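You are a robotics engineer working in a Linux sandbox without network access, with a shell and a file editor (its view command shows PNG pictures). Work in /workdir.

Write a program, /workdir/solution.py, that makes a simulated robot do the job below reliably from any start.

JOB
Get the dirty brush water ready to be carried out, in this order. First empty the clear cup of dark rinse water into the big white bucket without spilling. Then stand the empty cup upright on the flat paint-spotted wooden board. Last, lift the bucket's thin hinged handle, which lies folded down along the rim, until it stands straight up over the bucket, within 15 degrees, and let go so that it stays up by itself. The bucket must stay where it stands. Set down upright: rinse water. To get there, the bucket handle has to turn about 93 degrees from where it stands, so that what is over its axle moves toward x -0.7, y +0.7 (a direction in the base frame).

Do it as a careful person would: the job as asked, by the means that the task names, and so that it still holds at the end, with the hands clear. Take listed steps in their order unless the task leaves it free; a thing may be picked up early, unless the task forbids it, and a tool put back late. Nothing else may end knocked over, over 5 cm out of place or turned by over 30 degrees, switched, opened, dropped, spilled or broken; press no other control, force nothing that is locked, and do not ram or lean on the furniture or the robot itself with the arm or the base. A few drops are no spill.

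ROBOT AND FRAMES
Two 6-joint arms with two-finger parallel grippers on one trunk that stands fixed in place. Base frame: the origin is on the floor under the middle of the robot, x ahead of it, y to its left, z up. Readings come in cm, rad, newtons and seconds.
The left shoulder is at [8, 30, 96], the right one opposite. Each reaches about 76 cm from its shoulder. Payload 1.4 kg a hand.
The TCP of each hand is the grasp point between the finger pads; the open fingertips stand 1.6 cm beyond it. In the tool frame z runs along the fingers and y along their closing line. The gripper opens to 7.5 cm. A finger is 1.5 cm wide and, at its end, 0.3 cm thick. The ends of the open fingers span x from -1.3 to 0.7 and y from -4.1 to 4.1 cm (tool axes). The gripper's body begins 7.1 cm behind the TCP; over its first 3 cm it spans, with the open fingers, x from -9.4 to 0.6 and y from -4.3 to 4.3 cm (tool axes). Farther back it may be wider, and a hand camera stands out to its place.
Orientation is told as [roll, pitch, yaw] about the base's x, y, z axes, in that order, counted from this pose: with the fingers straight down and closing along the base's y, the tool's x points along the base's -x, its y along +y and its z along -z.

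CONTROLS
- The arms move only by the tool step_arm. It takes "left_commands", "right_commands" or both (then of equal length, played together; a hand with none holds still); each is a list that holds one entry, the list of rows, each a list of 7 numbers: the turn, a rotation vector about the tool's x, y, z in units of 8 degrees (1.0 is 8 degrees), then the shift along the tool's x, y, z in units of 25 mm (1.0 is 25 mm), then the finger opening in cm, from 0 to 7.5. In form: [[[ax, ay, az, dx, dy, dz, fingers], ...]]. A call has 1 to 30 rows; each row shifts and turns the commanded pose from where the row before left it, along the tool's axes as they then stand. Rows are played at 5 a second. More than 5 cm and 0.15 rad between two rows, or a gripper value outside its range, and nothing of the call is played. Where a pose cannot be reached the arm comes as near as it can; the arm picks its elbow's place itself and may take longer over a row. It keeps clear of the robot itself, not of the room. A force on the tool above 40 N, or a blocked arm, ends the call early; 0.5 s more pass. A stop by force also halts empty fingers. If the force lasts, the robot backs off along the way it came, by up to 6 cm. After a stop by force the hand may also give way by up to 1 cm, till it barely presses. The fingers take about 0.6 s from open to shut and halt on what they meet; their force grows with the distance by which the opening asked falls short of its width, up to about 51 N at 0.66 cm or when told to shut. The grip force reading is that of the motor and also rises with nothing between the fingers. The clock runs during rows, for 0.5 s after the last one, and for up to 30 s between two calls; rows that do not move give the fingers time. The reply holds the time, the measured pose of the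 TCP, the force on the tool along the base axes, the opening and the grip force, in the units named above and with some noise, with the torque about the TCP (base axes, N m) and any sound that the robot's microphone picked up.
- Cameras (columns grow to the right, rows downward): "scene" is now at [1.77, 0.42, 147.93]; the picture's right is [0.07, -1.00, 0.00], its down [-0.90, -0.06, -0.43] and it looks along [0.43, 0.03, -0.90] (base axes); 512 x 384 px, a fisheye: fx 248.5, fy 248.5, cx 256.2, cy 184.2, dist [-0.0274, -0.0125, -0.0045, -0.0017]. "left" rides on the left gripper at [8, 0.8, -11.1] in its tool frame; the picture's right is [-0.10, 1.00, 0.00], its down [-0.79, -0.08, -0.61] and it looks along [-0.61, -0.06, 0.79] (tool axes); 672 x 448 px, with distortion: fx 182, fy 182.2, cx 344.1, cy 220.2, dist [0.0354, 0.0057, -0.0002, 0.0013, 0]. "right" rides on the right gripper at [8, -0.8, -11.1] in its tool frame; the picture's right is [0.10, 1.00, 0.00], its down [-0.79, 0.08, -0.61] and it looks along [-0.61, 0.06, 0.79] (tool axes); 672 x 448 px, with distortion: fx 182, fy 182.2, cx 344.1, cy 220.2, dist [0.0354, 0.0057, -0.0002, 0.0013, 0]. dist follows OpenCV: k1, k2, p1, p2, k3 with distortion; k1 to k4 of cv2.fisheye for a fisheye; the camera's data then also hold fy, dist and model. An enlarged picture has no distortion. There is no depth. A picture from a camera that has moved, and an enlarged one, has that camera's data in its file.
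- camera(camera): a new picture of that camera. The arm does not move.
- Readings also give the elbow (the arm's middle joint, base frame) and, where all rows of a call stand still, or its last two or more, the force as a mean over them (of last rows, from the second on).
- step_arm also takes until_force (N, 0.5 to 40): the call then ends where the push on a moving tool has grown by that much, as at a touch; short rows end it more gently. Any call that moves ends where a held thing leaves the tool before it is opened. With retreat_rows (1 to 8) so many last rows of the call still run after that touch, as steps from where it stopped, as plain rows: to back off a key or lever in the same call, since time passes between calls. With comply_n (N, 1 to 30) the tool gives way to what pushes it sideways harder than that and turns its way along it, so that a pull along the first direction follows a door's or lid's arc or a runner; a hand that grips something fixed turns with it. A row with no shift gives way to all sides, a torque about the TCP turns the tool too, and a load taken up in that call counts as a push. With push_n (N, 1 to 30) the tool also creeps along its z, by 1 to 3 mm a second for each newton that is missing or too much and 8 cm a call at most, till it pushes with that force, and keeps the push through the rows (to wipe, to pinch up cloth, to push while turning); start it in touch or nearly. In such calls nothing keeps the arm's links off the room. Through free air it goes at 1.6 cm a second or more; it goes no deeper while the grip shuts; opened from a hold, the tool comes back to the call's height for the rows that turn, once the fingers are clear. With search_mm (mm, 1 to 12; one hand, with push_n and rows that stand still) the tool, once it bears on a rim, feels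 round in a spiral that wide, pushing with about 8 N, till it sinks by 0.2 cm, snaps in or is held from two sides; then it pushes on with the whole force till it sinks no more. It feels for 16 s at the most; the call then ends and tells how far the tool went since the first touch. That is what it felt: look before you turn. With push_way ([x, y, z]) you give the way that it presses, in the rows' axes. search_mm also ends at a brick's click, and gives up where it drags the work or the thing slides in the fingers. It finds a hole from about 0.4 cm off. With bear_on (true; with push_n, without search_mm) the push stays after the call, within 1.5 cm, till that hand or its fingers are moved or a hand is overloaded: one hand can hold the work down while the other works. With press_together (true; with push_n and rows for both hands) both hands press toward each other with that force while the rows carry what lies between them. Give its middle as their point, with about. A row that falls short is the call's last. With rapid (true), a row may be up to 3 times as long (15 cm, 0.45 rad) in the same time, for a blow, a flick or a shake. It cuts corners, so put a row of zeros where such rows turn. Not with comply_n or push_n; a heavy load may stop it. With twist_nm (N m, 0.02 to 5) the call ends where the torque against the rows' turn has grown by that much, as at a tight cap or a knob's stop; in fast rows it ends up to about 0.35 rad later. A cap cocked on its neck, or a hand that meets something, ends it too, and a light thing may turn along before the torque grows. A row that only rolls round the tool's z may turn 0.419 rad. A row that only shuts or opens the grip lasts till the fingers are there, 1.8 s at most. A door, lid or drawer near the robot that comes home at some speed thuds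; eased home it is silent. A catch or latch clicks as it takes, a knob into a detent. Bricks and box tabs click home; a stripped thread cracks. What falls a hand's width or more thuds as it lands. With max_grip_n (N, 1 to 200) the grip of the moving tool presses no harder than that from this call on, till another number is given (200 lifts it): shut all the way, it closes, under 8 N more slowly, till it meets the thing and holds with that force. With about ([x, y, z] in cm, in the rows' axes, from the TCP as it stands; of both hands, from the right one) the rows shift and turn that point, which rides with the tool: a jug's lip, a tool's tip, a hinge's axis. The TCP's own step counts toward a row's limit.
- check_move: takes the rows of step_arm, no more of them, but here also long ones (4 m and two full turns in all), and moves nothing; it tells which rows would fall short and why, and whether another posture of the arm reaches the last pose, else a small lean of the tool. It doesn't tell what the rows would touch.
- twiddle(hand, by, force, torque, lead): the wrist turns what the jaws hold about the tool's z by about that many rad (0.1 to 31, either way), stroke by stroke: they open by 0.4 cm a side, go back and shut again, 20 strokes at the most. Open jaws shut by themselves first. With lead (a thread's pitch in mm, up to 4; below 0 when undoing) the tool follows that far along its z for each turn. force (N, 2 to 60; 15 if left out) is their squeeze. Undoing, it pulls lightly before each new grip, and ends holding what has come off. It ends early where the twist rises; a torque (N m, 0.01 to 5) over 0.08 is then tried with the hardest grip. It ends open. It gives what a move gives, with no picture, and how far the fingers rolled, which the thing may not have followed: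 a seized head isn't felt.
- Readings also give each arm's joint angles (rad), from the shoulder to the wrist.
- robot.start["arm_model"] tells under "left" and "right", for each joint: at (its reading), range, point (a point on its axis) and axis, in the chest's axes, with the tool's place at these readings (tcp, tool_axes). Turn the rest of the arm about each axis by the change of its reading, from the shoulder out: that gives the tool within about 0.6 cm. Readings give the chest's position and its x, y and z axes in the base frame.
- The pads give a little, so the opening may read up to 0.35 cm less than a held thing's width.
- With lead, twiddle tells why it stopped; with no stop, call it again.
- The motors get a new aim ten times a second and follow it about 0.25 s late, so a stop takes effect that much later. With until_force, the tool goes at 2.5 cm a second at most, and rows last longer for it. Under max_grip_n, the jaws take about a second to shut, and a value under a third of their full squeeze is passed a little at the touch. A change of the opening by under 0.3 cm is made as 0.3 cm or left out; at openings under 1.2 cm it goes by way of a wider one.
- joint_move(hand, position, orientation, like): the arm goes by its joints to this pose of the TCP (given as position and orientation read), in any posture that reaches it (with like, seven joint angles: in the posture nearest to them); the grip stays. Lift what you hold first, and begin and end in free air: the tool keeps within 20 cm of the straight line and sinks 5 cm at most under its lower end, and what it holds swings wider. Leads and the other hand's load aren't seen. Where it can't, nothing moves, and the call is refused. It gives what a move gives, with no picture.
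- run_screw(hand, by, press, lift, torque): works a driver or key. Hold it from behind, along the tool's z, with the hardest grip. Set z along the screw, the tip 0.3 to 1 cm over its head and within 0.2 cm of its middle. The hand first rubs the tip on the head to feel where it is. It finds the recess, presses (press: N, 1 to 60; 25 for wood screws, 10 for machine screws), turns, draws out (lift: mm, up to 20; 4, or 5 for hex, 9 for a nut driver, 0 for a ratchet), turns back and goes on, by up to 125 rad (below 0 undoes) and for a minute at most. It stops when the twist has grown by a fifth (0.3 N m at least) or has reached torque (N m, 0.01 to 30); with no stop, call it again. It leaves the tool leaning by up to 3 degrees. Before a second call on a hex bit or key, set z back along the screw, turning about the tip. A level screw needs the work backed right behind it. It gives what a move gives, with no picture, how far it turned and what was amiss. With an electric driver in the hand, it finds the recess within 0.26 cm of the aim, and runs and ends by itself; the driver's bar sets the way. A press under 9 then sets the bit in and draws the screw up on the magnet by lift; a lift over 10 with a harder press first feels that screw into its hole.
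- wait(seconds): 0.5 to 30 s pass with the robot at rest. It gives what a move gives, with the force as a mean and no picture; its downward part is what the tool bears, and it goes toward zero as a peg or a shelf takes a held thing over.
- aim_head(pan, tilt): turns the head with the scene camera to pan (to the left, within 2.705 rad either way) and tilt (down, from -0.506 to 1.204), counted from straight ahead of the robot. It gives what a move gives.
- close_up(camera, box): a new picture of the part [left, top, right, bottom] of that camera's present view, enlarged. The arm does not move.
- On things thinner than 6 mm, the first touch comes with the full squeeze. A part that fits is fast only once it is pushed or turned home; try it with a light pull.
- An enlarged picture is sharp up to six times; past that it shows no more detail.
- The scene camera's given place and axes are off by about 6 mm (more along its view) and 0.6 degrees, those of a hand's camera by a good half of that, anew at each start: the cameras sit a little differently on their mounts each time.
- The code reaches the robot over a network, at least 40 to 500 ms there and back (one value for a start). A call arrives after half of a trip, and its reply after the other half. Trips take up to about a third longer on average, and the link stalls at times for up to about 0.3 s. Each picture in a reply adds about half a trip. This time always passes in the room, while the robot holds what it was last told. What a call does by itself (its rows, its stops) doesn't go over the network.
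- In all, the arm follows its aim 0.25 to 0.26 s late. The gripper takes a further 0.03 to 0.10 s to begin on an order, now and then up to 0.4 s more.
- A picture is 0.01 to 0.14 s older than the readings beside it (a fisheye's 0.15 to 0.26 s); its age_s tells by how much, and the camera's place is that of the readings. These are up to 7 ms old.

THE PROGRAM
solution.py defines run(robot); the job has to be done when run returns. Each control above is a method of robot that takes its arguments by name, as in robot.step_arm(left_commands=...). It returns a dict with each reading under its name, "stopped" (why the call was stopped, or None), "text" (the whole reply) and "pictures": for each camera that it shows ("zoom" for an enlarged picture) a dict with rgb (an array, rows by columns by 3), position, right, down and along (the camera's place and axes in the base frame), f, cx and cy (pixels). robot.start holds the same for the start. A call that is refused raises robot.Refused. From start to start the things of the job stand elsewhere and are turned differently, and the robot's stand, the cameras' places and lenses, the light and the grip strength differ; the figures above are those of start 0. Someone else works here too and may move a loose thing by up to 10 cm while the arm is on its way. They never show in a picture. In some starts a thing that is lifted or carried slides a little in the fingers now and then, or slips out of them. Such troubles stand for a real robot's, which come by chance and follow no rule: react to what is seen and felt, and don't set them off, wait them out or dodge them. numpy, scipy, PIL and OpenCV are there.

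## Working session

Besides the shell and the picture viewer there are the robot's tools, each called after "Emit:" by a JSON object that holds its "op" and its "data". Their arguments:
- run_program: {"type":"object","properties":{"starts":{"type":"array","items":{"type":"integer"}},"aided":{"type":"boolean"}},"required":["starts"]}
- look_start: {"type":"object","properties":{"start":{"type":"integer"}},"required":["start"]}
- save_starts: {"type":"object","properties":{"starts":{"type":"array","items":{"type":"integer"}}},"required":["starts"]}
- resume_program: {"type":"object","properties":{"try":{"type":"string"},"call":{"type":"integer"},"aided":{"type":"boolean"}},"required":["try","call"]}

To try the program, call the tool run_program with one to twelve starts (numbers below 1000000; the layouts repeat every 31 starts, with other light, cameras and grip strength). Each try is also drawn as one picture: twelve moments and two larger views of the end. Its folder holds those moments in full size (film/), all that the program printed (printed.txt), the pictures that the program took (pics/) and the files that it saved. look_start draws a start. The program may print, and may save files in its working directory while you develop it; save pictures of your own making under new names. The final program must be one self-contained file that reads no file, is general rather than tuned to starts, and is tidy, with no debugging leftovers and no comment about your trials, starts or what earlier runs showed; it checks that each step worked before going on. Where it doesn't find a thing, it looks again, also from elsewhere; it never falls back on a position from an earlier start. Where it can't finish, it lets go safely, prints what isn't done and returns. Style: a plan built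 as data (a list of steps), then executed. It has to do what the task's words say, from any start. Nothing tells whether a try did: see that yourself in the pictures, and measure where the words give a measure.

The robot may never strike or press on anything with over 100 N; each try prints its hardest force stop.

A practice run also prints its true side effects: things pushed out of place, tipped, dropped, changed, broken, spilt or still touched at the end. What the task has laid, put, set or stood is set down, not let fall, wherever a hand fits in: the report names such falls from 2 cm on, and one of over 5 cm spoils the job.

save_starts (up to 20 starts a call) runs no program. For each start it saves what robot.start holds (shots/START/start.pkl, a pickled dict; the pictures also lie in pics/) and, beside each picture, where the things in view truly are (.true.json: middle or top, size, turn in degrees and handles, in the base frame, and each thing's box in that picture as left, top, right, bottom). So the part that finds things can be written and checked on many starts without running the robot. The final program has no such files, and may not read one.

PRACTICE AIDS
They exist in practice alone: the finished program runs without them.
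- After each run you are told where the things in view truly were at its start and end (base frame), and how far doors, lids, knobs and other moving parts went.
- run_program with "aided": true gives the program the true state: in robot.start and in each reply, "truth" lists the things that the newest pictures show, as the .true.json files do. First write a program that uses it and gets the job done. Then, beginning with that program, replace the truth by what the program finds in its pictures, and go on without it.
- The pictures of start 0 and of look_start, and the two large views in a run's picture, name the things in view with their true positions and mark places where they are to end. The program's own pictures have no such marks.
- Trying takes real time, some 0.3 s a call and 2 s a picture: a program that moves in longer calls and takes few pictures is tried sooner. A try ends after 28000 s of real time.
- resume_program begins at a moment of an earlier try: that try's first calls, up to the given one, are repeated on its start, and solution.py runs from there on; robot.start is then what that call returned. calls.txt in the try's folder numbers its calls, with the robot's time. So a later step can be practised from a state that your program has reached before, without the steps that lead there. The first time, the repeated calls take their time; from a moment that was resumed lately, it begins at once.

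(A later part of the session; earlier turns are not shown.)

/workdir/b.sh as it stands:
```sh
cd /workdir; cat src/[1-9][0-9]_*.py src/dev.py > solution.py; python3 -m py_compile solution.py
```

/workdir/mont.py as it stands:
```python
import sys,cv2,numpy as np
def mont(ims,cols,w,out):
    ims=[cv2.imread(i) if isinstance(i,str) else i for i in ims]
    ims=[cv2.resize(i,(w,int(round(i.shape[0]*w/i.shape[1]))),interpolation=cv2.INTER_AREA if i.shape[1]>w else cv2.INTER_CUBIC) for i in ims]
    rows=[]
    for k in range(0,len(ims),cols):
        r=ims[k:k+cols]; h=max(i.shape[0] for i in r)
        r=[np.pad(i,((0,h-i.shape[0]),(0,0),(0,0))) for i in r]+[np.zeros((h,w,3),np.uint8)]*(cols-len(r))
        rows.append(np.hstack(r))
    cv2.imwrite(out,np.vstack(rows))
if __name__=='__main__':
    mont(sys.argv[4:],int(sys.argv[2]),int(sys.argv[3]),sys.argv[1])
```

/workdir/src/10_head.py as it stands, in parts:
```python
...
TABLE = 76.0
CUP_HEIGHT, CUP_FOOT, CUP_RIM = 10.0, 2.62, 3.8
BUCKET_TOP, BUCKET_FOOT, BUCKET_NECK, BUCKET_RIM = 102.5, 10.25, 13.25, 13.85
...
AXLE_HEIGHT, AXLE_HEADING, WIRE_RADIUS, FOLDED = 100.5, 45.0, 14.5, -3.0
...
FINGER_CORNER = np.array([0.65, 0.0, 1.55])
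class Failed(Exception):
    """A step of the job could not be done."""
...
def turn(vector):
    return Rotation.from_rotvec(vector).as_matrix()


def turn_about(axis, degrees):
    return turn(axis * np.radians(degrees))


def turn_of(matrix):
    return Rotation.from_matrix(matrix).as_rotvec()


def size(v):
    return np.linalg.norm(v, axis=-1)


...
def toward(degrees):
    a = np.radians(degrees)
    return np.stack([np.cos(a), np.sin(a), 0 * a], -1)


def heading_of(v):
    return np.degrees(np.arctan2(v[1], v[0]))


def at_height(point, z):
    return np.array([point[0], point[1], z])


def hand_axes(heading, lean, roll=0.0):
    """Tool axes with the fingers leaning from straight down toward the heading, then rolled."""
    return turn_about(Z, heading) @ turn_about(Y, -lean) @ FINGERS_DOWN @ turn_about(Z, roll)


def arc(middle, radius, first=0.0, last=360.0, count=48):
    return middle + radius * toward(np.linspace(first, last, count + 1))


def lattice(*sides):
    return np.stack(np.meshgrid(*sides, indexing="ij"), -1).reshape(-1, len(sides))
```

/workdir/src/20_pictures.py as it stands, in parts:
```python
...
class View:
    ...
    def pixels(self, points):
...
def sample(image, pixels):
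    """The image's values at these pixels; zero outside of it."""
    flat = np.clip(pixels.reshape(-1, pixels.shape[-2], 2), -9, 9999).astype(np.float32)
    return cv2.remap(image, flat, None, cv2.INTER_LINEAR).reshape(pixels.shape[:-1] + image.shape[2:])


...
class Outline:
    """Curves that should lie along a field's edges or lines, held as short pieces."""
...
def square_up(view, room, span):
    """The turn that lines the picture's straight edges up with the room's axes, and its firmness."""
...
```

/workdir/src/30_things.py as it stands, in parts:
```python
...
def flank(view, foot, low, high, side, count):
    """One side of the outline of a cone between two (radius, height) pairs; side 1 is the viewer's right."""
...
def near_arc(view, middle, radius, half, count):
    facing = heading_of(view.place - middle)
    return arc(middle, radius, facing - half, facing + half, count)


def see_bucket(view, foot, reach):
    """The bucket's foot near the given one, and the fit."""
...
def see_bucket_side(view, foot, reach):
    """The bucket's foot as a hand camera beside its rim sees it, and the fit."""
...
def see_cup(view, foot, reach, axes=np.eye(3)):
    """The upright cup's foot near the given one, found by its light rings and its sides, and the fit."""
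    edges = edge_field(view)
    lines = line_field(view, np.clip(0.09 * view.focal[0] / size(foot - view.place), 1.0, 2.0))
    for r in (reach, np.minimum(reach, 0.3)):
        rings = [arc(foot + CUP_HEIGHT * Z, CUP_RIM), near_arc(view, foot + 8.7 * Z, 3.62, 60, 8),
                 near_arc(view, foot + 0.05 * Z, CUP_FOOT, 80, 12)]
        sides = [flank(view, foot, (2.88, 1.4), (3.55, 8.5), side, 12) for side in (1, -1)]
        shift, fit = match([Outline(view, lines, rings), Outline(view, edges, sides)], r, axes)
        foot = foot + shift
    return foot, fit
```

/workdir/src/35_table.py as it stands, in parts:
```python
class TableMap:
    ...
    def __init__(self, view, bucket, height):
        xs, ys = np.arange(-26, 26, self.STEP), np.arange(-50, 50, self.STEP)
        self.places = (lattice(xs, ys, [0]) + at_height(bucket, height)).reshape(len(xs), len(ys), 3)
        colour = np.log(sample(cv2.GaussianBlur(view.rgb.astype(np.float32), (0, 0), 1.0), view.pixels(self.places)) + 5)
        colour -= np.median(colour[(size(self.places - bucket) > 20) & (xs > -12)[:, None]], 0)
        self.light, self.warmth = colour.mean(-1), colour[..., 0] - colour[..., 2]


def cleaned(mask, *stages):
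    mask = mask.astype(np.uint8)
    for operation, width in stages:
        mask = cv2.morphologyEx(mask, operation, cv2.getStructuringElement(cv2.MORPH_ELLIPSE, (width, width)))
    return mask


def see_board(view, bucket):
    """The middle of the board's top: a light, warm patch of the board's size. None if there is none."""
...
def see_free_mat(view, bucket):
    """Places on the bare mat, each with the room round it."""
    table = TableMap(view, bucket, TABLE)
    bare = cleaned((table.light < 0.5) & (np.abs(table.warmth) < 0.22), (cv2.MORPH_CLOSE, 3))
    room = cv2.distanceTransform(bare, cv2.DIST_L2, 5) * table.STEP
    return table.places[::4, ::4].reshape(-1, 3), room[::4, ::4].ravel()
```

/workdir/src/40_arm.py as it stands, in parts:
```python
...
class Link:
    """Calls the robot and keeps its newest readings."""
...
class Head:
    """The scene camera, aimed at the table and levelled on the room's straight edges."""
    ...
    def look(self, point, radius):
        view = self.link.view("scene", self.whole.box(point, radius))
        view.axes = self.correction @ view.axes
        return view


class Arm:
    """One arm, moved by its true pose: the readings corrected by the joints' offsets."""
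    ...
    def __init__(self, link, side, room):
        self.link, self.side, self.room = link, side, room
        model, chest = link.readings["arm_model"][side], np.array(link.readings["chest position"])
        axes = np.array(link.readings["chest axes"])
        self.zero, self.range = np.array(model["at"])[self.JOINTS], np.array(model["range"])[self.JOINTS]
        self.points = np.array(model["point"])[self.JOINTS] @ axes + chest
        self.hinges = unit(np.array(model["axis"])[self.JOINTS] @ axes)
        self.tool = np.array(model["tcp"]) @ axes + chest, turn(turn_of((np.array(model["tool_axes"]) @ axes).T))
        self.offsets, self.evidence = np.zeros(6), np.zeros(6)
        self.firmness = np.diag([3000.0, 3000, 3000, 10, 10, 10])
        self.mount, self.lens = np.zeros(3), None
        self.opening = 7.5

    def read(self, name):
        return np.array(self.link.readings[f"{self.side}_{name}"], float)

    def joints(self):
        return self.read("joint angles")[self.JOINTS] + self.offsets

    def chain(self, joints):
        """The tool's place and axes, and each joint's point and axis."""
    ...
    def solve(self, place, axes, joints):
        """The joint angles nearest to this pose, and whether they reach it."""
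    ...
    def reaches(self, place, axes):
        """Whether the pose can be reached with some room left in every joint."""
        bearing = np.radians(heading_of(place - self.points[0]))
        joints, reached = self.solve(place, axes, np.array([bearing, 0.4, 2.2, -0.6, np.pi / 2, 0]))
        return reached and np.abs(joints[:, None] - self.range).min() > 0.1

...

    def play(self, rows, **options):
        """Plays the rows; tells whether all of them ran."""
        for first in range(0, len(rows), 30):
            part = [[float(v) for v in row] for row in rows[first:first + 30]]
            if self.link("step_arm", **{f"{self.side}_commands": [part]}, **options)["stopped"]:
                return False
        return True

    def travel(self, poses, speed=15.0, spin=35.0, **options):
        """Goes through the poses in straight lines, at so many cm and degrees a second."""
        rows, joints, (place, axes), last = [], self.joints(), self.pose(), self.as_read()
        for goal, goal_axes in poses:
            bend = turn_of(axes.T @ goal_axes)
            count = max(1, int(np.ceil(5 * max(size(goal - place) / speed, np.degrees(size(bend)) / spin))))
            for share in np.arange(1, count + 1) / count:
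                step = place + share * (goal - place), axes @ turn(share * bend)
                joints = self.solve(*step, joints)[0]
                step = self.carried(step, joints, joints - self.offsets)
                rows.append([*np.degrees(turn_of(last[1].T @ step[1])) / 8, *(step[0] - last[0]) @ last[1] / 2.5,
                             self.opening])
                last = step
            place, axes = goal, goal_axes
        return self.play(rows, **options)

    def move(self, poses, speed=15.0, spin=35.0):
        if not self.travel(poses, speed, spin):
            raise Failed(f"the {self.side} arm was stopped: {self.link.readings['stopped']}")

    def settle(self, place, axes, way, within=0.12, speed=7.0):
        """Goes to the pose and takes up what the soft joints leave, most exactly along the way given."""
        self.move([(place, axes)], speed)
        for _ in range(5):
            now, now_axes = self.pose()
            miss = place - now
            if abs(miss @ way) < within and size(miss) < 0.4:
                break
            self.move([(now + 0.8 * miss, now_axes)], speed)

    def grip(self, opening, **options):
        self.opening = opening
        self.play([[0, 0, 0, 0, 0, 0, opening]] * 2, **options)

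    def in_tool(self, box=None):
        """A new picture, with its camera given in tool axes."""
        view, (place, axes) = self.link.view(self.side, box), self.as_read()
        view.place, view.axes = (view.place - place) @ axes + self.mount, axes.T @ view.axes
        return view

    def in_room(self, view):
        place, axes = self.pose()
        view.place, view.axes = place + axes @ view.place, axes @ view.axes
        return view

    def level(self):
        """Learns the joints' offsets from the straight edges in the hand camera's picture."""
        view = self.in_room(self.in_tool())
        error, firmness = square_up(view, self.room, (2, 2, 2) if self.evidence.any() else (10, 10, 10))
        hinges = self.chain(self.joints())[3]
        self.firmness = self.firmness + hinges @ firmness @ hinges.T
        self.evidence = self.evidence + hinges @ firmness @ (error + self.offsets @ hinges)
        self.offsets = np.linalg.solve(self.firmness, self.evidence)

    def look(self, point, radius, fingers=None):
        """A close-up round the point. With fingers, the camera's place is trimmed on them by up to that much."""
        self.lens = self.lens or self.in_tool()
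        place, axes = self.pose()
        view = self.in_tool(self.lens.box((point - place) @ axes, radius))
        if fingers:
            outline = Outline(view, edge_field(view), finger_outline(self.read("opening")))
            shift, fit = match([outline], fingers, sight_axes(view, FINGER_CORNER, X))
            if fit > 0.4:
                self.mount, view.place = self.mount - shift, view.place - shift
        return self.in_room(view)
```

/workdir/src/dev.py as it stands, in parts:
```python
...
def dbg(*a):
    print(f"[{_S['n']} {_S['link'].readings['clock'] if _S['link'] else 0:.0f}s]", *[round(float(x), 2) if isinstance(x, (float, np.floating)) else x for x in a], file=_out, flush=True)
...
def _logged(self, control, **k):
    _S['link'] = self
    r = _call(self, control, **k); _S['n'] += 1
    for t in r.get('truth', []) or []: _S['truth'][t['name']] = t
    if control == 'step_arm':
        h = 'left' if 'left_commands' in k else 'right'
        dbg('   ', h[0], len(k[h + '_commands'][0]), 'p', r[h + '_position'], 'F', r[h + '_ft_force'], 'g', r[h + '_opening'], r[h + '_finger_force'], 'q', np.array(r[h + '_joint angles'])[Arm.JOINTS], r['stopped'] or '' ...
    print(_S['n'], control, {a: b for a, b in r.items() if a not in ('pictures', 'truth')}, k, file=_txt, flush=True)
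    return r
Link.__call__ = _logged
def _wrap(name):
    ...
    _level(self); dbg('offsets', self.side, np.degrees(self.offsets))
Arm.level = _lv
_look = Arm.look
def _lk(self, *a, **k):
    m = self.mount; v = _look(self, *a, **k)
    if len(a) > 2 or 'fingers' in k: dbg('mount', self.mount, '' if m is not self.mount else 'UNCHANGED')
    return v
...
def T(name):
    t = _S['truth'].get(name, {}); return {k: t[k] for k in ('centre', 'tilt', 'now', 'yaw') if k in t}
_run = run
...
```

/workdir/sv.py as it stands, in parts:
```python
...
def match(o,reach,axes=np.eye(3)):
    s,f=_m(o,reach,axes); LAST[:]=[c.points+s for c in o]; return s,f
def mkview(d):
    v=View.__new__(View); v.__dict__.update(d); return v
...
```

```bash
cd /workdir; python3 - <<'E'
p='/workdir/src/40_arm.py'; s=open(p).read()
s=s.replace("np.diag([3000.0, 3000, 3000, 10, 10, 10])","np.diag([300.0, 300, 300, 15, 15, 15])")
old=s[s.index("    def level("):s.index("    def look(self, point, radius, fingers")]
new='''    def learn(self, rates, error, firmness):
        """Updates the joints' offsets from an error that changes with each joint at these rates."""
        self.firmness = self.firmness + rates @ firmness @ rates.T
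        self.evidence = self.evidence + rates @ firmness @ (error + self.offsets @ rates)
        self.offsets = np.linalg.solve(self.firmness, self.evidence)

    def level(self):
        """Learns from the straight edges in the hand camera's picture."""
        span = (2, 2, 2) if self.evidence.any() else (10, 10, 10)
        self.learn(self.chain(self.joints())[3], *square_up(self.in_room(self.in_tool()), self.room, span))

    def agree(self, seen, place):
        """Learns from a thing of known place that the hand camera has seen."""
        points, hinges = self.chain(self.joints())[2:]
        self.learn(np.cross(hinges, seen - points), place - seen, 0.6 * np.eye(3))

'''
s=s.replace(old,new)
old=s[s.index("    def play("):s.index("    def travel(")]
new='''    def play(self, rows, **options):
        for first in range(0, len(rows), 30):
            part = [[float(v) for v in row] for row in rows[first:first + 30]]
            reply = self.link("step_arm", **{f"{self.side}_commands": [part]}, **options)
            if reply["stopped"] or "out of reach" in reply["text"]:
                raise Failed(f"the {self.side} arm stopped: {reply['stopped'] or 'out of reach'}")

'''
s=s.replace(old,new)
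s=s.replace("def travel(self, poses, speed=15.0, spin=35.0, **options):","def move(self, poses, speed=15.0, spin=35.0):").replace("        return self.play(rows, **options)\n","        self.play(rows)\n")
old=s[s.index("    def move(self, poses, speed=15.0, spin=35.0):\n        if not"):s.index("    def settle(")]
s=s.replace(old,'')
open(p,'w').write(s)

p='/workdir/src/35_table.py'; s=open(p).read()
s=s.replace('''        colour = np.log(sample(cv2.GaussianBlur(view.rgb.astype(np.float32), (0, 0), 1.0), view.pixels(self.places)) + 5)
        colour -= np.median(colour[(size(self.places - bucket) > 20) & (xs > -12)[:, None]], 0)
''','''        colour = sample(np.log(cv2.GaussianBlur(view.rgb.astype(np.float32), (0, 0), 1.0) + 5), view.pixels(self.places))
        self.seen = colour.min(-1) > 1
        colour -= np.median(colour[self.seen & (size(self.places - bucket) > 20) & (xs > -12)[:, None]], 0)
''').replace("bare = cleaned((table.light < 0.5)","bare = cleaned(table.seen & (table.light < 0.5)")
open(p,'w').write(s)
p='/workdir/src/dev.py'; s=open(p).read()
s=s.replace("    return r\nLink.__call__","""    if control in ('step_arm', 'wait'):
        for line in r['text'].split('\\n'):
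            if not line.startswith(('clock', 'left_', 'right_', 'chest', 'head pan')): dbg('TEXT', line[:300])
    return r
Link.__call__""")
s=s.replace("Arm.level = _lv","""Arm.level = _lv
_agree = Arm.agree
def _ag(self, a, b):
    _agree(self, a, b); dbg('agree', b - a, np.degrees(self.offsets))
Arm.agree = _ag""")
s=s.replace("return {k: t[k] for k in ('centre', 'tilt', 'now', 'yaw') if k in t}","return 'T:' + name.split()[-1] + ' ' + ' '.join(f'{k[0]}={t[k]}' for k in (('now',) if 'now' in t else ('centre', 'tilt', 'yaw')) if k in t)")
s+="""def TC(): return T('rinse water cup')
"""
open(p,'w').write(s)
E
cat > src/50_job.py <<'E'
# ---------------------------------------------------------------- the job

LEAN, GRIP_HEIGHT, GRIP_BACK, GRIP_FORCE = 60.0, 5.0, 0.4, 20.0
CARRY_HEIGHT = 111.5
WAY_IN = [(11.0, 20.0), (9.0, 12.0), (5.5, 5.8), (GRIP_BACK, GRIP_HEIGHT)]
HAND_CORNERS = np.vstack([lattice([0], (-4.1, 4.1), [1.6]), lattice((-9.4, 0.6), (-5.8, 5.8), (-7, -10)),
                          lattice((-13, 11), (-4, 4), (-12, -16, -20, -24))])


def beside_cup(foot, heading, back=GRIP_BACK, up=GRIP_HEIGHT):
    """The hand's pose so far behind and above a cup's foot; by default, the pose that grips the cup."""
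    return foot + up * Z - back * toward(heading), hand_axes(heading, LEAN)


class Job:
    def __init__(self, robot):
        self.link = Link(robot)
        self.head = Head(self.link)
        self.left, self.right = (Arm(self.link, side, self.head.room) for side in ("left", "right"))
        self.bucket = self.board = self.cup = None

    def gap(self, place, axes):
        """How far a hand in this pose keeps from the bucket, with its spout and ears."""
        corners = place + HAND_CORNERS @ axes.T
        bulge = np.interp(corners[:, 2], [TABLE, *(BUCKET_TOP + np.array([-7, -2]))], [BUCKET_FOOT, 12.7, 15.5])
        return np.min(size((corners - self.bucket)[:, :2]) - bulge)

    def go_round(self, arm, goal, goal_axes, speed=18.0):
        """Takes the hand to the pose, passing the bucket on the robot's side."""
        place, axes = arm.pose()
        berth = min(24.0, *size((np.array([place, goal]) - self.bucket)[:, :2]))
        poses = []
        for share in np.linspace(0, 1, 2 + int(size(goal - place) / 6))[1:]:
            x, y, z = place + share * (goal - place) - self.bucket
            if abs(y) < berth:
                x = min(x, -np.sqrt(berth ** 2 - y ** 2))
            poses.append((self.bucket + [x, y, z], axes @ turn(share * turn_of(axes.T @ goal_axes))))
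        arm.move(poses, speed, 45)

    def rest(self, arm):
        side = np.sign(arm.points[0][1])
        return np.array([27, 45 * side, 102]), hand_axes(25 * side, LEAN)

    def start(self, arm):
        place, axes = arm.pose()
        arm.move([(place + [-2, 0, 8], axes), self.rest(arm)], 20, 45)

    def park(self, arm):
        self.go_round(arm, *self.rest(arm))

    def find_bucket(self):
        middle = np.array([57, 0, TABLE])
        foot = see_bucket(self.head.look(middle + 12 * Z, 42), middle, 22)[0]
        self.bucket, fit = see_bucket(self.head.look(foot + 14 * Z, 22), foot, 3); dbg(T('bucket'))

    def find_cup(self, near, reach):
        foot = see_cup(self.head.look(near + 7 * Z, reach + 7), near, (reach, reach, 0))[0]
        self.cup, fit = see_cup(self.head.look(foot + 5 * Z, 12), foot, (2, 2, 0))
        dbg(TC())

    def heading_for(self, arm, foot):
        """The heading from which the arm reaches a cup there, clear of the bucket. None if there is none."""
        for heading in heading_of(foot - arm.points[0]) + np.array(sorted(range(-56, 57, 8), key=abs)):
            poses = [beside_cup(foot, heading, *stage) for stage in WAY_IN]
            if all(self.gap(*pose) > 2.5 for pose in poses) and all(arm.reaches(*pose) for pose in poses):
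                return heading
        return None

    def pick(self, arm):
        heading = self.heading_for(arm, self.cup)
        dbg('heading', heading)
        across = toward(heading + 90)
        self.go_round(arm, *beside_cup(self.cup, heading, *WAY_IN[0]))
        arm.level()
        arm.look(arm.pose()[0], 7, (1.3, 1.3, 1.3))
        foot, fit = see_cup(arm.look(self.cup + 7 * Z, 10), self.cup, (3, 3, 2))
        dbg(TC())
        if fit < 0.3: raise Failed('moved')
        arm.agree(foot + CUP_HEIGHT * Z, self.cup + CUP_HEIGHT * Z)
        foot, fit = see_cup(arm.look(self.cup + 7 * Z, 10), self.cup, (2, 2, 1.5))
        for stage in WAY_IN[1:]:
            arm.settle(*beside_cup(foot, heading, *stage), across)
            view = arm.look(foot + 6 * Z, 9, (0.3, 0.3, 0))
            seen, fit = see_cup(view, foot, (1.5, 1.5, 1), turn_about(Z, heading))
            dbg('   shift', (seen - foot) @ turn_about(Z, heading), TC())
            if fit < 0.15: raise Failed('moved')
            foot = foot + across * (across @ (seen - foot))
        arm.grip(0, max_grip_n=GRIP_FORCE)
        place, axes = arm.pose()
        arm.move([(place + 3.5 * Z - toward(heading), axes)], 4)
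        self.held(arm)

    def held(self, arm):
        place, axes = arm.pose()
        see_cup(arm.look(place, 9), place + axes @ hand_axes(0, LEAN).T @ [GRIP_BACK, 0, -GRIP_HEIGHT], (1, 1, 1)); dbg('held', place, TC())

    def pour(self, arm):
        place, axes = arm.pose()
        heading, distance = heading_of(self.bucket - arm.points[0]), size((self.bucket - arm.points[0])[:2])
        upright, rise, way = hand_axes(heading - 25, LEAN), self.bucket + 27 * toward(-117), toward(heading - 90)
        arm.move([(at_height(rise, place[2] + 1), axes), (at_height(rise, CARRY_HEIGHT), upright)], 12)
        self.held(arm)

        def tipped(angle):
            tip = turn_about(toward(heading), angle)
            short, aside = (np.interp(angle, (0, 45), ends) for ends in ((8, max(1, distance - 58)), (CUP_RIM, -1)))
            place = self.bucket - short * toward(heading) + aside * way - tip @ ((CUP_HEIGHT - GRIP_HEIGHT) * Z + CUP_RIM * way)
            return at_height(place, CARRY_HEIGHT + np.interp(angle, (80, 110), (0, 2))), tip @ upright

        arm.move([tipped(0)], 12)
        self.held(arm)
        for last in (40, 60, 70, 80, 110):
            arm.move([tipped(a) for a in range(10, last + 1, 10)][{40: 0, 60: 4, 70: 6, 80: 7, 110: 8}[last]:], 8, 18)
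            arm.look(arm.pose()[0], 9); dbg(TC())
        self.link("wait", seconds=2)
        arm.move([tipped(a) for a in range(100, -1, -10)], 12, 50)
        self.held(arm)

    def find_relay(self):
        view = self.head.look(self.bucket + 8 * Y - 5 * X, 40)
        self.board = see_board(view, self.bucket); dbg(T('drying board'))
        places, room = see_free_mat(view, self.bucket)
        places = places[(room > 4.4) & (size(places - self.bucket) > 19) & (places[:, 0] < self.bucket[0] - 8)
                        & (np.abs(places[:, 1] - self.bucket[1]) < 22)]
        for place in places[np.argsort(size(places - self.board))]:
            if all(self.heading_for(arm, place) is not None for arm in (self.left, self.right)):
                dbg('relay', place, place - self.bucket)
                return place

    def set_down(self, arm, foot):
        heading = self.heading_for(arm, foot)
        dbg('heading', heading)
        if arm.pose()[0][2] > BUCKET_TOP:
            arm.move([beside_cup(foot, heading, 9, CARRY_HEIGHT - TABLE), beside_cup(foot, heading, 8, 11)])
        self.go_round(arm, *beside_cup(foot, heading, up=8), 10)
        self.held(arm)
        arm.move([beside_cup(foot, heading, up=6.2)], 5)
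        for _ in range(8):
            place, axes = arm.pose()
            arm.move([(place - 0.5 * Z, axes)], 3)
            if place[2] - arm.pose()[0][2] < 0.2:
                break
        self.held(arm)
        arm.grip(7.5)
        place, axes = arm.pose()
        arm.move([(place - 6 * toward(heading) + 2.2 * Z, axes)], 6)
        arm.move([beside_cup(foot, heading, *stage) for stage in WAY_IN[1::-1]])
        see_cup(arm.look(foot + 7 * Z, 10), foot, (3, 3, 2)); dbg(TC())

    def raise_handle(self, arm, angle, goal):
        axes, out = hand_axes(30, 90, 90), toward(-90)
        foot = self.bucket

        def pose(radius, angle, up=0.0):
            swing = turn_about(toward(AXLE_HEADING), -angle)
            return foot + (AXLE_HEIGHT - TABLE) * Z + swing @ (radius * out + up * Z - axes @ FINGER_CORNER), swing @ axes

        def tell(t):
            p, a = arm.pose(); k = p + a @ (FINGER_CORNER) - arm.read('opening') / 2 * Z - foot
            dbg(t, 'lower corner', k, size(k[:2]), T('bucket handle'), T('bucket'))

        if angle < 30:
            arm.opening, up = 7.5, 2.0
            arm.move([(pose(18, 0, up)[0] + [-8, -2, -3], axes), pose(17.5, 0, up)], 15, 45)
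            for radius, reach in ((17.5, 2.5), (15.5, 1.0), (14.05, 0.5)):
                arm.settle(*pose(radius, 0, up), out, within=0.1)
                foot = see_bucket_side(arm.look(foot + 25 * Z + 15 * out, 7, (0.4, 0.4, 0)), foot, reach)[0]
                tell(radius)
            arm.grip(1.0, max_grip_n=8)
            arm.look(foot + 25 * Z + 15 * out, 7); tell('shut')
            arm.move([pose(14.05, 10, up), pose(13.6, 18, 1.4), pose(12.4, 35)], 3, 15)
            arm.look(arm.pose()[0], 7); tell('up')
            angle = 35
        else:
            arm.opening = 3.5
            place, a = pose(12.4, angle)
            arm.move([(place - 10 * a[:, 2], a)], 15, 45)
            arm.move([(place, a)], 6)
            arm.grip(1.0)
        arm.move([pose(12.4, a) for a in np.linspace(angle, goal, 8)[1:]], 5, 20)
        arm.look(arm.pose()[0], 7); tell('top')
        arm.grip(4)
        place, a = arm.pose()
        arm.move([(place - 10 * a[:, 2], a)], 8)
        self.park(arm)
        see_bucket(self.head.look(self.bucket + 28 * Z, 20), self.bucket, 2); dbg(T('bucket handle'), T('bucket'))


def run(robot):
    job = Job(robot)
    job.start(job.right); job.start(job.left)
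    job.find_bucket()
    relay = job.find_relay()
    job.find_cup(job.bucket + [-4, -30, 0], 20)
    job.pick(job.right)
    job.pour(job.right)
    job.set_down(job.right, relay)
    job.park(job.right)
    job.find_cup(relay, 10)
    job.pick(job.left)
    job.set_down(job.left, job.board)
    job.park(job.left)
    job.find_cup(job.board, 6)
    job.find_bucket()
    job.raise_handle(job.right, 0, 50)
    job.raise_handle(job.right, 50, 92)
E
sh b.sh
cat > d.sh <<'E'
# d.sh run [pattern]: the log without joint angles
f=$(ls -d /workdir/runs/$1* | tail -1); sed 's/ q \[[^]]*\] */ /; s/  */ /g; s/\[ /[/g' $f/dbg.txt | grep -E "${2:-.}" | cut -c1-220
E
```

```text
(no output)
```

Emit:
{"op": "run_program", "data": {"starts": [0], "aided": true}}

```text
start 0: the program crashed; ended at 46 s after 44 calls; force stops 0; side effects: rinse cup tipped; rinse cup is still touched; picture: runs/012_start0/film.png
truly, at the start (base frame, cm): rinse water cup middle [54.4, -31.5, 81.0], turned -99.0 degrees; bucket middle [60.0, 2.0, 89.2], turned 45.0 degrees; drying board middle [56.0, 28.0, 76.3], turned 0.0 degrees; bucket handle middle [69.4, -7.4, 99.8], turned to 93.0 degrees (shut 93.0, open -93.0); used paper towel middle [52.5, -51.0, 76.4], its own corners [[61.8, -47.1, 76.9], [45.2, -44.5, 76.0], [43.3, -55.1, 76.4], [59.8, -57.6, 76.3]], 100% lying open; grey floor tile middle [73.0, 29.0, 76.4], turned -85.0 degrees; single doorway tile middle [73.0, 37.5, 78.9], turned -90.0 degrees; coiled steel cable middle [50.3, -82.0, 105.7]; palette lid middle [62.9, -35.3, 76.9], turned -90.0 degrees; fine paint brush middle [68.8, -51.0, 76.3], turned 86.0 degrees; overhead camera middle [64.6, -34.0, 102.7], turned to -35.0 degrees (shut -35.0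, open 35.0); castle grey paint bottle cap middle [74.5, -59.5, 87.5], turned -150.0 degrees; bare floor tile middle [81.5, 29.0, 76.3], turned -93.0 degrees; castle grey paint bottle middle [74.5, -59.5, 81.2], turned -150.0 degrees; corner doorway tile middle [71.5, -39.2, 78.9], turned 160.0 degrees; primed floor tile middle [81.5, 37.0, 76.4], turned -89.0 degrees
truly, at the end (base frame, cm): rinse water cup middle [53.0, 3.6, 113.3], turned -177.0 degrees; bucket middle [60.0, 2.0, 89.2], turned 45.0 degrees; drying board middle [56.0, 28.0, 76.3], turned 0.0 degrees; bucket handle middle [69.4, -7.4, 99.8], turned to 93.0 degrees (shut 93.0, open -93.0); overhead camera middle [64.6, -34.0, 102.7], turned to -35.0 degrees (shut -35.0, open 35.0)
truly, parts that move: bucket handle turns from 93 (shut) to -93 (open) degrees: 93 at the start, 93 to 93 on the way, 93 at the end; overhead camera turns from -35 (shut) to 35 (open) degrees: -35 at the start, -35 to -35 on the way, -35 at the end; overhead camera record key slides from 0 (shut) to 2 (open) mm: -0 at the start, -0 to -0 on the way, -0 at the end
Traceback (most recent call last):
  File "solution.py", line 759, in run
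    try: _run(robot)
         ~~~~^^^^^^^
  File "solution.py", line 698, in run
    job.pour(job.right)
    ~~~~~~~~^^^^^^^^^^^
  File "solution.py", line 618, in pour
    arm.move([tipped(a) for a in range(100, -1, -10)], 12, 50)
    ~~~~~~~~^^^^^^^^^^^^^^^^^^^^^^^^^^^^^^^^^^^^^^^^^^^^^^^^^^
  File "solution.py", line 447, in move
    self.play(rows)
    ~~~~~~~~~^^^^^^
  File "solution.py", line 429, in play
    reply = self.link("step_arm", **{f"{self.side}_commands": [part]}, **options)
  File "solution.py", line 721, in _logged
    r = _call(self, control, **k); _S['n'] += 1
  File "solution.py", line 331, in __call__
    reply = getattr(self.robot, control)(**arguments)
Refused: row 7 steps farther than a row can; nothing moved
```

```bash
cd /workdir; sh d.sh 012 | grep -vE '\] [rl] [0-9]+ p|mount'
```

```text
[4 5s] TEXT right joints allow a turn about the tool's z of: [2.443, -1.92]
[5 8s] TEXT left joints allow a turn about the tool's z of: [1.92, -2.443]
[6 8s] see_bucket [59.79 2.42 76. ] 0.65
[7 8s] see_bucket [60.04 2.39 76. ] 0.53
[7 8s] T:bucket c=[60.0, 2.0, 89.2] t=0 y=45.0
[8 8s] see_board [56.17 28.51 76.6 ]
[8 8s] T:board c=[56.0, 28.0, 76.3] t=0 y=0.0
[8 8s] relay [49.04 18.39 76. ] [-11. 16. 0.]
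[9 8s] see_cup [54.66 -31.2 76. ] 0.5
[10 8s] see_cup [54.61 -31.24 76. ] 0.47
[10 8s] T:cup c=[54.4, -31.5, 81.0] t=0 y=-99.0
[10 8s] heading -1.49
[11 12s] TEXT right joints allow a turn about the tool's z of: [2.094, -2.094]
[12 12s] offsets right [-0.07 -0.14 -0.14 -2.83 0.39 1.97]
[15 12s] see_cup [55.61 -31.42 76.31] 0.49
[15 12s] T:cup c=[54.4, -31.5, 81.0] t=0 y=-99.0
[15 12s] agree [-0.99 0.18 -0.31] [0.05 -0.94 0.65 -2.56 0.39 2.02]
[16 12s] see_cup [55.58 -31.35 75.91] 0.5
[17 16s] TEXT right joints allow a turn about the tool's z of: [2.094, -2.094]
[18 16s] TEXT right joints allow a turn about the tool's z of: [2.094, -2.094]
[19 16s] see_cup [55.42 -31.54 76.06] 0.44
[19 16s] shift [-0.16 -0.19 0.15] T:cup c=[54.4, -31.5, 81.0] t=0 y=-99.0
[20 18s] TEXT right joints allow a turn about the tool's z of: [2.094, -1.92]
[21 19s] TEXT right joints allow a turn about the tool's z of: [2.094, -1.92]
[22 19s] see_cup [56.3 -31.62 75.91] 0.32
[22 19s] shift [0.73 -0.06 0. ] T:cup c=[54.4, -31.5, 81.0] t=0 y=-99.0
[23 21s] TEXT right joints allow a turn about the tool's z of: [2.094, -1.92]
[24 22s] TEXT right joints allow a turn about the tool's z of: [2.094, -1.92]
[25 22s] see_cup [56.14 -31.56 76.01] 0.32
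[25 22s] shift [0.56 0.05 0.1 ] T:cup c=[54.4, -31.5, 81.0] t=0 y=-99.0
[26 24s] TEXT right joints allow a turn about the tool's z of: [2.094, -1.92]
[27 26s] TEXT right joints allow a turn about the tool's z of: [2.094, -1.92]
[28 26s] see_cup [55.5 -31.35 77.69] 0.3
[28 26s] held [53.83 -31.38 82.82] T:cup c=[53.0, -31.4, 82.9] t=2 y=-98.0
[29 30s] TEXT right joints allow a turn about the tool's z of: [2.094, -2.094]
[30 30s] see_cup [48.37 -21.52 107.26] 0.3
[30 30s] held [46.76 -21.83 111.01] T:cup c=[46.1, -21.6, 111.3] t=1 y=-91.0
[31 32s] TEXT right joints allow a turn about the tool's z of: [1.745, -2.269]
[32 32s] see_cup [54.69 -1.89 108.73] 0.28
[32 32s] held [53.11 -2.19 112.46] T:cup c=[52.4, -2.0, 112.3] t=2 y=-90.0
[33 36s] TEXT right joints allow a turn about the tool's z of: [1.222, -0.175]
[34 36s] T:cup c=[51.3, 5.6, 111.0] t=38 y=-99.0
[35 38s] TEXT right joints allow a turn about the tool's z of: [0.873, -3.142]
[36 38s] T:cup c=[51.9, 6.2, 109.7] t=58 y=-111.0
[37 39s] TEXT right joints allow a turn about the tool's z of: [0.873, -3.316]
[38 39s] T:cup c=[51.8, 5.8, 111.0] t=69 y=-121.0
[39 41s] TEXT right joints allow a turn about the tool's z of: [0.698, -3.316]
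[40 41s] T:cup c=[51.9, 5.5, 111.6] t=79 y=-134.0
[41 43s] TEXT right joints allow a turn about the tool's z of: [0.175, -3.84]
[42 43s] T:cup c=[53.0, 3.6, 113.3] t=109 y=-177.0
```

```bash
cd /workdir; sed -i "s/'chest', 'head pan'))/'chest', 'head pan', 'left joints', 'right joints'))/" src/dev.py; python3 sv.py 3 012:15,19,22,32 010:76,91
```

```text
012 15 see_cup (array([ 55.61, -31.42,  76.31]), np.float64(0.4888721410445756)) (array([ 55.61, -31.42,  76.31]), np.float64(0.4888721410445756))
012 19 see_cup (array([ 55.42, -31.54,  76.06]), np.float64(0.4418136890650418)) (array([ 55.42, -31.54,  76.06]), np.float64(0.4418136890650418))
012 22 see_cup (array([ 56.3 , -31.62,  75.91]), np.float64(0.31821561183690933)) (array([ 56.3 , -31.62,  75.91]), np.float64(0.31821561183690933))
012 32 see_cup (array([ 54.69,  -1.89, 108.73]), np.float64(0.27854173197592963)) (array([ 54.69,  -1.89, 108.73]), np.float64(0.27854173197592963))
010 76 see_cup (array([ 46.66, -15.43,  76.43]), np.float64(0.4875177540567576)) (array([ 46.66, -15.43,  76.43]), np.float64(0.4875177540567576))
010 91 see_cup (array([57.48, 28.05, 82.8 ]), np.float64(0.3193936525272099)) (array([57.48, 28.05, 82.8 ]), np.float64(0.3193936525272099))
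```

View /workdir/v/a.png

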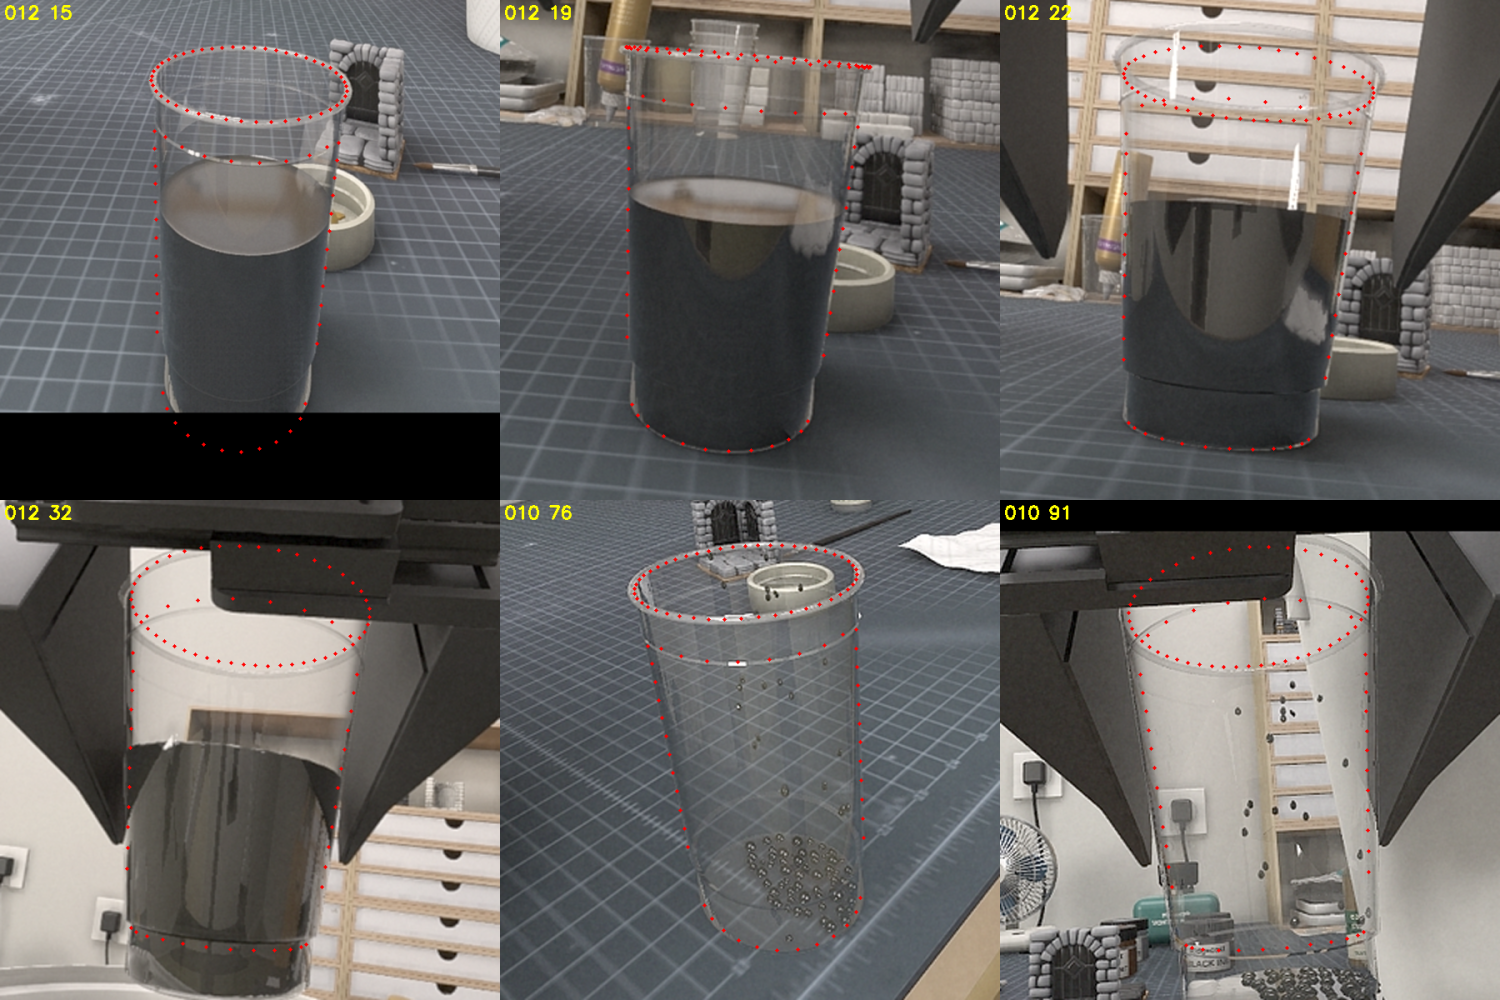

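```bash
cd /workdir; cat > t4.py <<'E'
from sv import *
ims=[]
for run,ns in (('012',(22,)),('010',(82,))):
  for n,name,d,a,k,r,t in seen(run):
    if n in ns:
        v=mkview(d); u=v.pixels(r[0]+5*Z); x0,y0=int(u[0]-125),max(0,int(u[1]-160)); print(x0,y0,v.place,v.focal)
        im=cv2.resize((255*(v.rgb[y0:y0+320,x0:x0+250,::-1]/255.)**.7).astype(np.uint8),None,fx=3,fy=3,interpolation=cv2.INTER_CUBIC)
        ims.append(im)
mont(ims,2,750,'v/a.png')
E
python3 t4.py
```

```text
214 46 [ 36.48 -31.9   80.14] [470.6 470.6]
207 55 [32.57 -2.61 80.68] [470.6 470.6]
```

View /workdir/v/a.png

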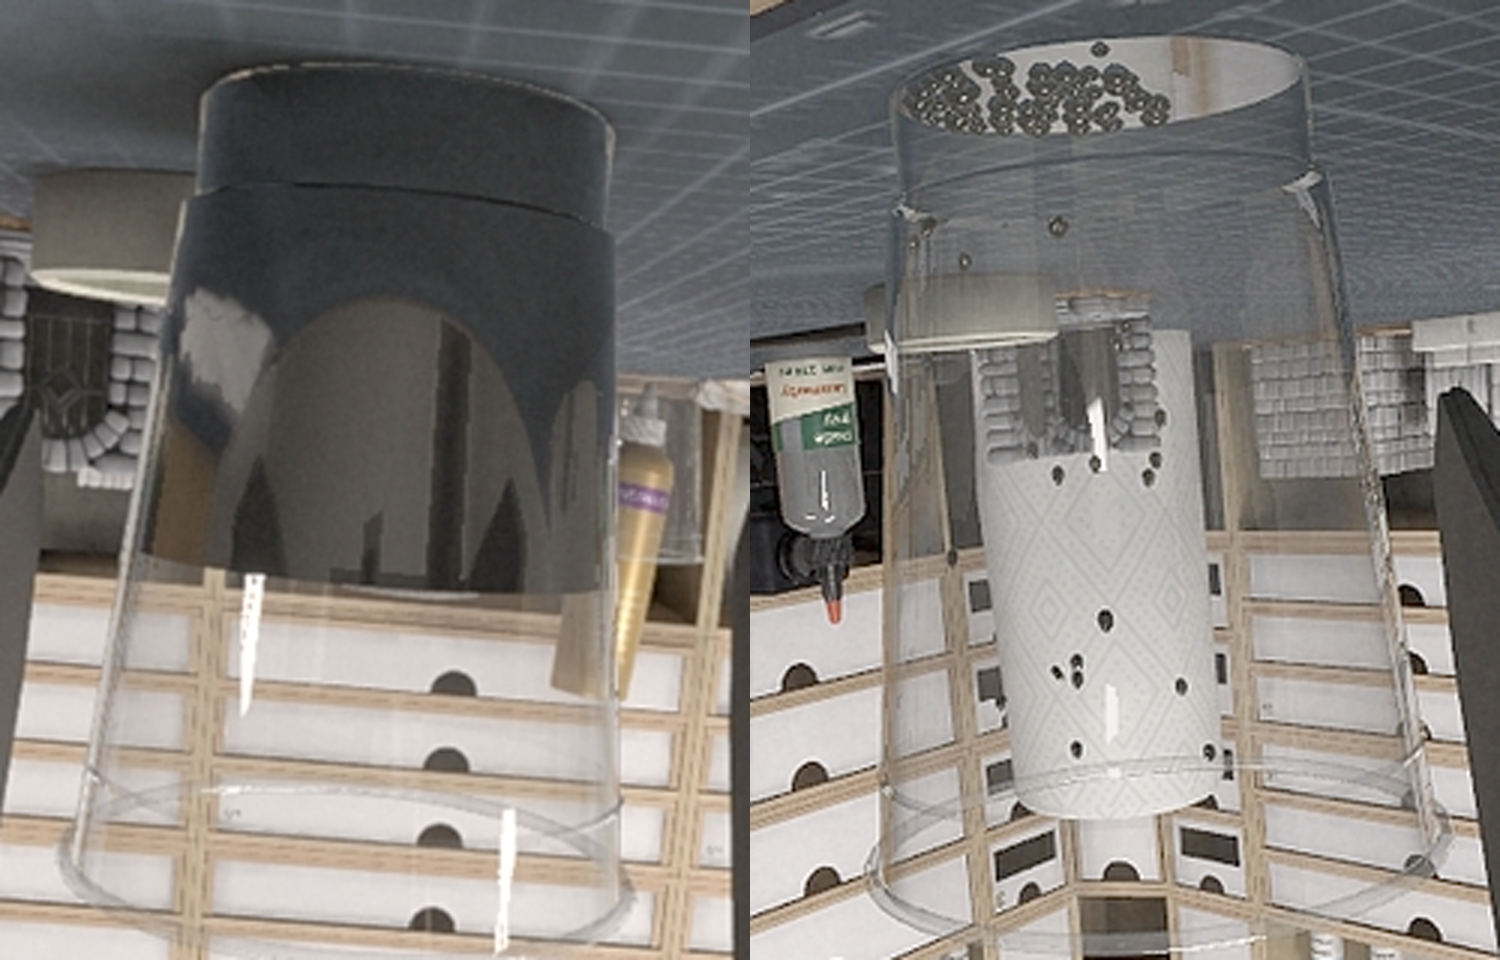

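```bash
cd /workdir; cat > t5.py <<'E'
from sv import *
from scipy.optimize import least_squares
D=[('012',22,(214,46),0,dict(foot=[(250,66),(350,61),(450,70),(550,96),(600,120),(210,88)],ff=[(197,130),(197,180),(616,160),(611,215)],step=[(250,184),(350,184),(450,193),(550,211)],fl=[(181,215),(160,380),(130,545),(90,760),(617,250),(619,450),(620,700),(621,790)],rim=[(330,790),(250,789),(450,803),(550,832),(66,860),(628,895),(130,918),(550,951)])),
('010',82,(207,55),750,dict(foot=[(960,62),(1060,42),(1170,34),(1260,42)],ff=[(892,120),(897,190),(1308,90),(1314,150)],step=[(1000,173),(1100,157),(1200,153),(1280,162)],fl=[(890,230),(886,500),(883,770),(1326,190),(1375,460),(1420,700)],rim=[(1050,779),(1150,766),(1300,767),(872,880),(1444,830),(1000,940),(1150,944),(1300,922)]))]
V=[];x0=[2.62,2.75,1.35,2.88,3.55,3.8]
for run,n0,o,dx,P in D:
    for n,name,d,a,k,r,t in seen(run):
        if n==n0: V.append(mkview(d)); x0+=[*r[0],0,0]
def res(x):
    rf,rf2,zs,r1,r2,rr=x[:6]; out=[]
    for i,(v,(run,n0,o,dx,P)) in enumerate(zip(V,D)):
        f=x[6+5*i:9+5*i]; R=turn([*x[9+5*i:11+5*i],0])
        C=dict(foot=[arc(f,rf,count=200)],ff=[flank(v,f,(rf,0),(rf2,zs),s,30) for s in (1,-1)],step=[arc(f+zs*Z,(rf2+r1)/2,count=200)],fl=[flank(v,f,(r1,1.4),(r2,8.5),s,30) for s in (1,-1)],rim=[arc(f+9.9*Z,rr,count=200)])
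        for key,pts in P.items():
            u=(np.array(pts)-[dx,0]+.5)/3-.5+o
            c=[v.pixels((c-f)@R.T+f) for c in C[key]]; a=np.vstack([k[:-1] for k in c]); e=np.vstack([np.diff(k,axis=0) for k in c])
            t=np.clip(np.sum((u[:,None]-a)*e,-1)/np.sum(e*e,-1),-.2,1.2); out+=list(size(u[:,None]-a-t[...,None]*e).min(1))
        out+=list(x[9+5*i:11+5*i]*30)
    return np.array(out)
x0=np.array(x0); x0[6]-=.8; r=least_squares(res,x0,loss='soft_l1'); print(r.x,np.degrees(r.x[[9,10,14,15]]),r.fun)
E
python3 t5.py
```

```text
[  2.65   2.69   1.31   2.79   3.59   3.84  55.44 -31.62  76.21  -0.    -0.01  46.58 -15.11  76.74  -0.    -0.  ] [-0.19 -0.35 -0.18 -0.08] [ 1.91  1.33  0.73  1.29  2.19  0.37  1.25  0.26  0.56  0.22  0.26  0.17  0.05  0.44  1.01  1.6   1.25  1.94  0.19  0.21  0.26  0.22  0.12  0.02  0.33  0.14  0.39  0.49  0.11  0.46 -0.1  -0.18  0.38
  0.15  0.19  0.13  0.17  0.2   0.3   0.05  0.31  0.83  0.47  1.36  0.1   0.14  0.05  0.33  0.53  1.77  0.3   0.12  0.24  1.17  0.05  0.34  0.03  0.18 -0.09 -0.04]
```

```bash
cd /workdir; python3 - <<'E'
p='/workdir/src/30_things.py'; s=open(p).read()
s=s.replace("rings = [arc(foot + CUP_HEIGHT * Z, CUP_RIM)","rings = [arc(foot + (CUP_HEIGHT - 0.1) * Z, CUP_RIM)").replace("(2.88, 1.4), (3.55, 8.5)","(2.79, 1.4), (3.58, 8.5)")
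s=s.replace("        shift, fit = match([Outline(view, lines","        sides += [near_arc(view, foot + z * Z, radius, 70, 10) for radius, z in ((CUP_FOOT, 0), (2.74, 1.3))]\n        shift, fit = match([Outline(view, lines")
open(p,'w').write(s)
p='/workdir/src/10_head.py'; s=open(p).read(); s=s.replace("10.0, 2.62, 3.8","10.0, 2.65, 3.83"); open(p,'w').write(s)
p='/workdir/src/50_job.py'; s=open(p).read(); s=s.replace("[(11.0, 20.0)","[(13.0, 19.0)").replace(", 45)\n",", 40)\n").replace("12, 50)","12, 40)").replace("if fit < 0.3:","if fit < 0.25:"); open(p,'w').write(s)
E
sh b.sh
```

```text
(no output)
```

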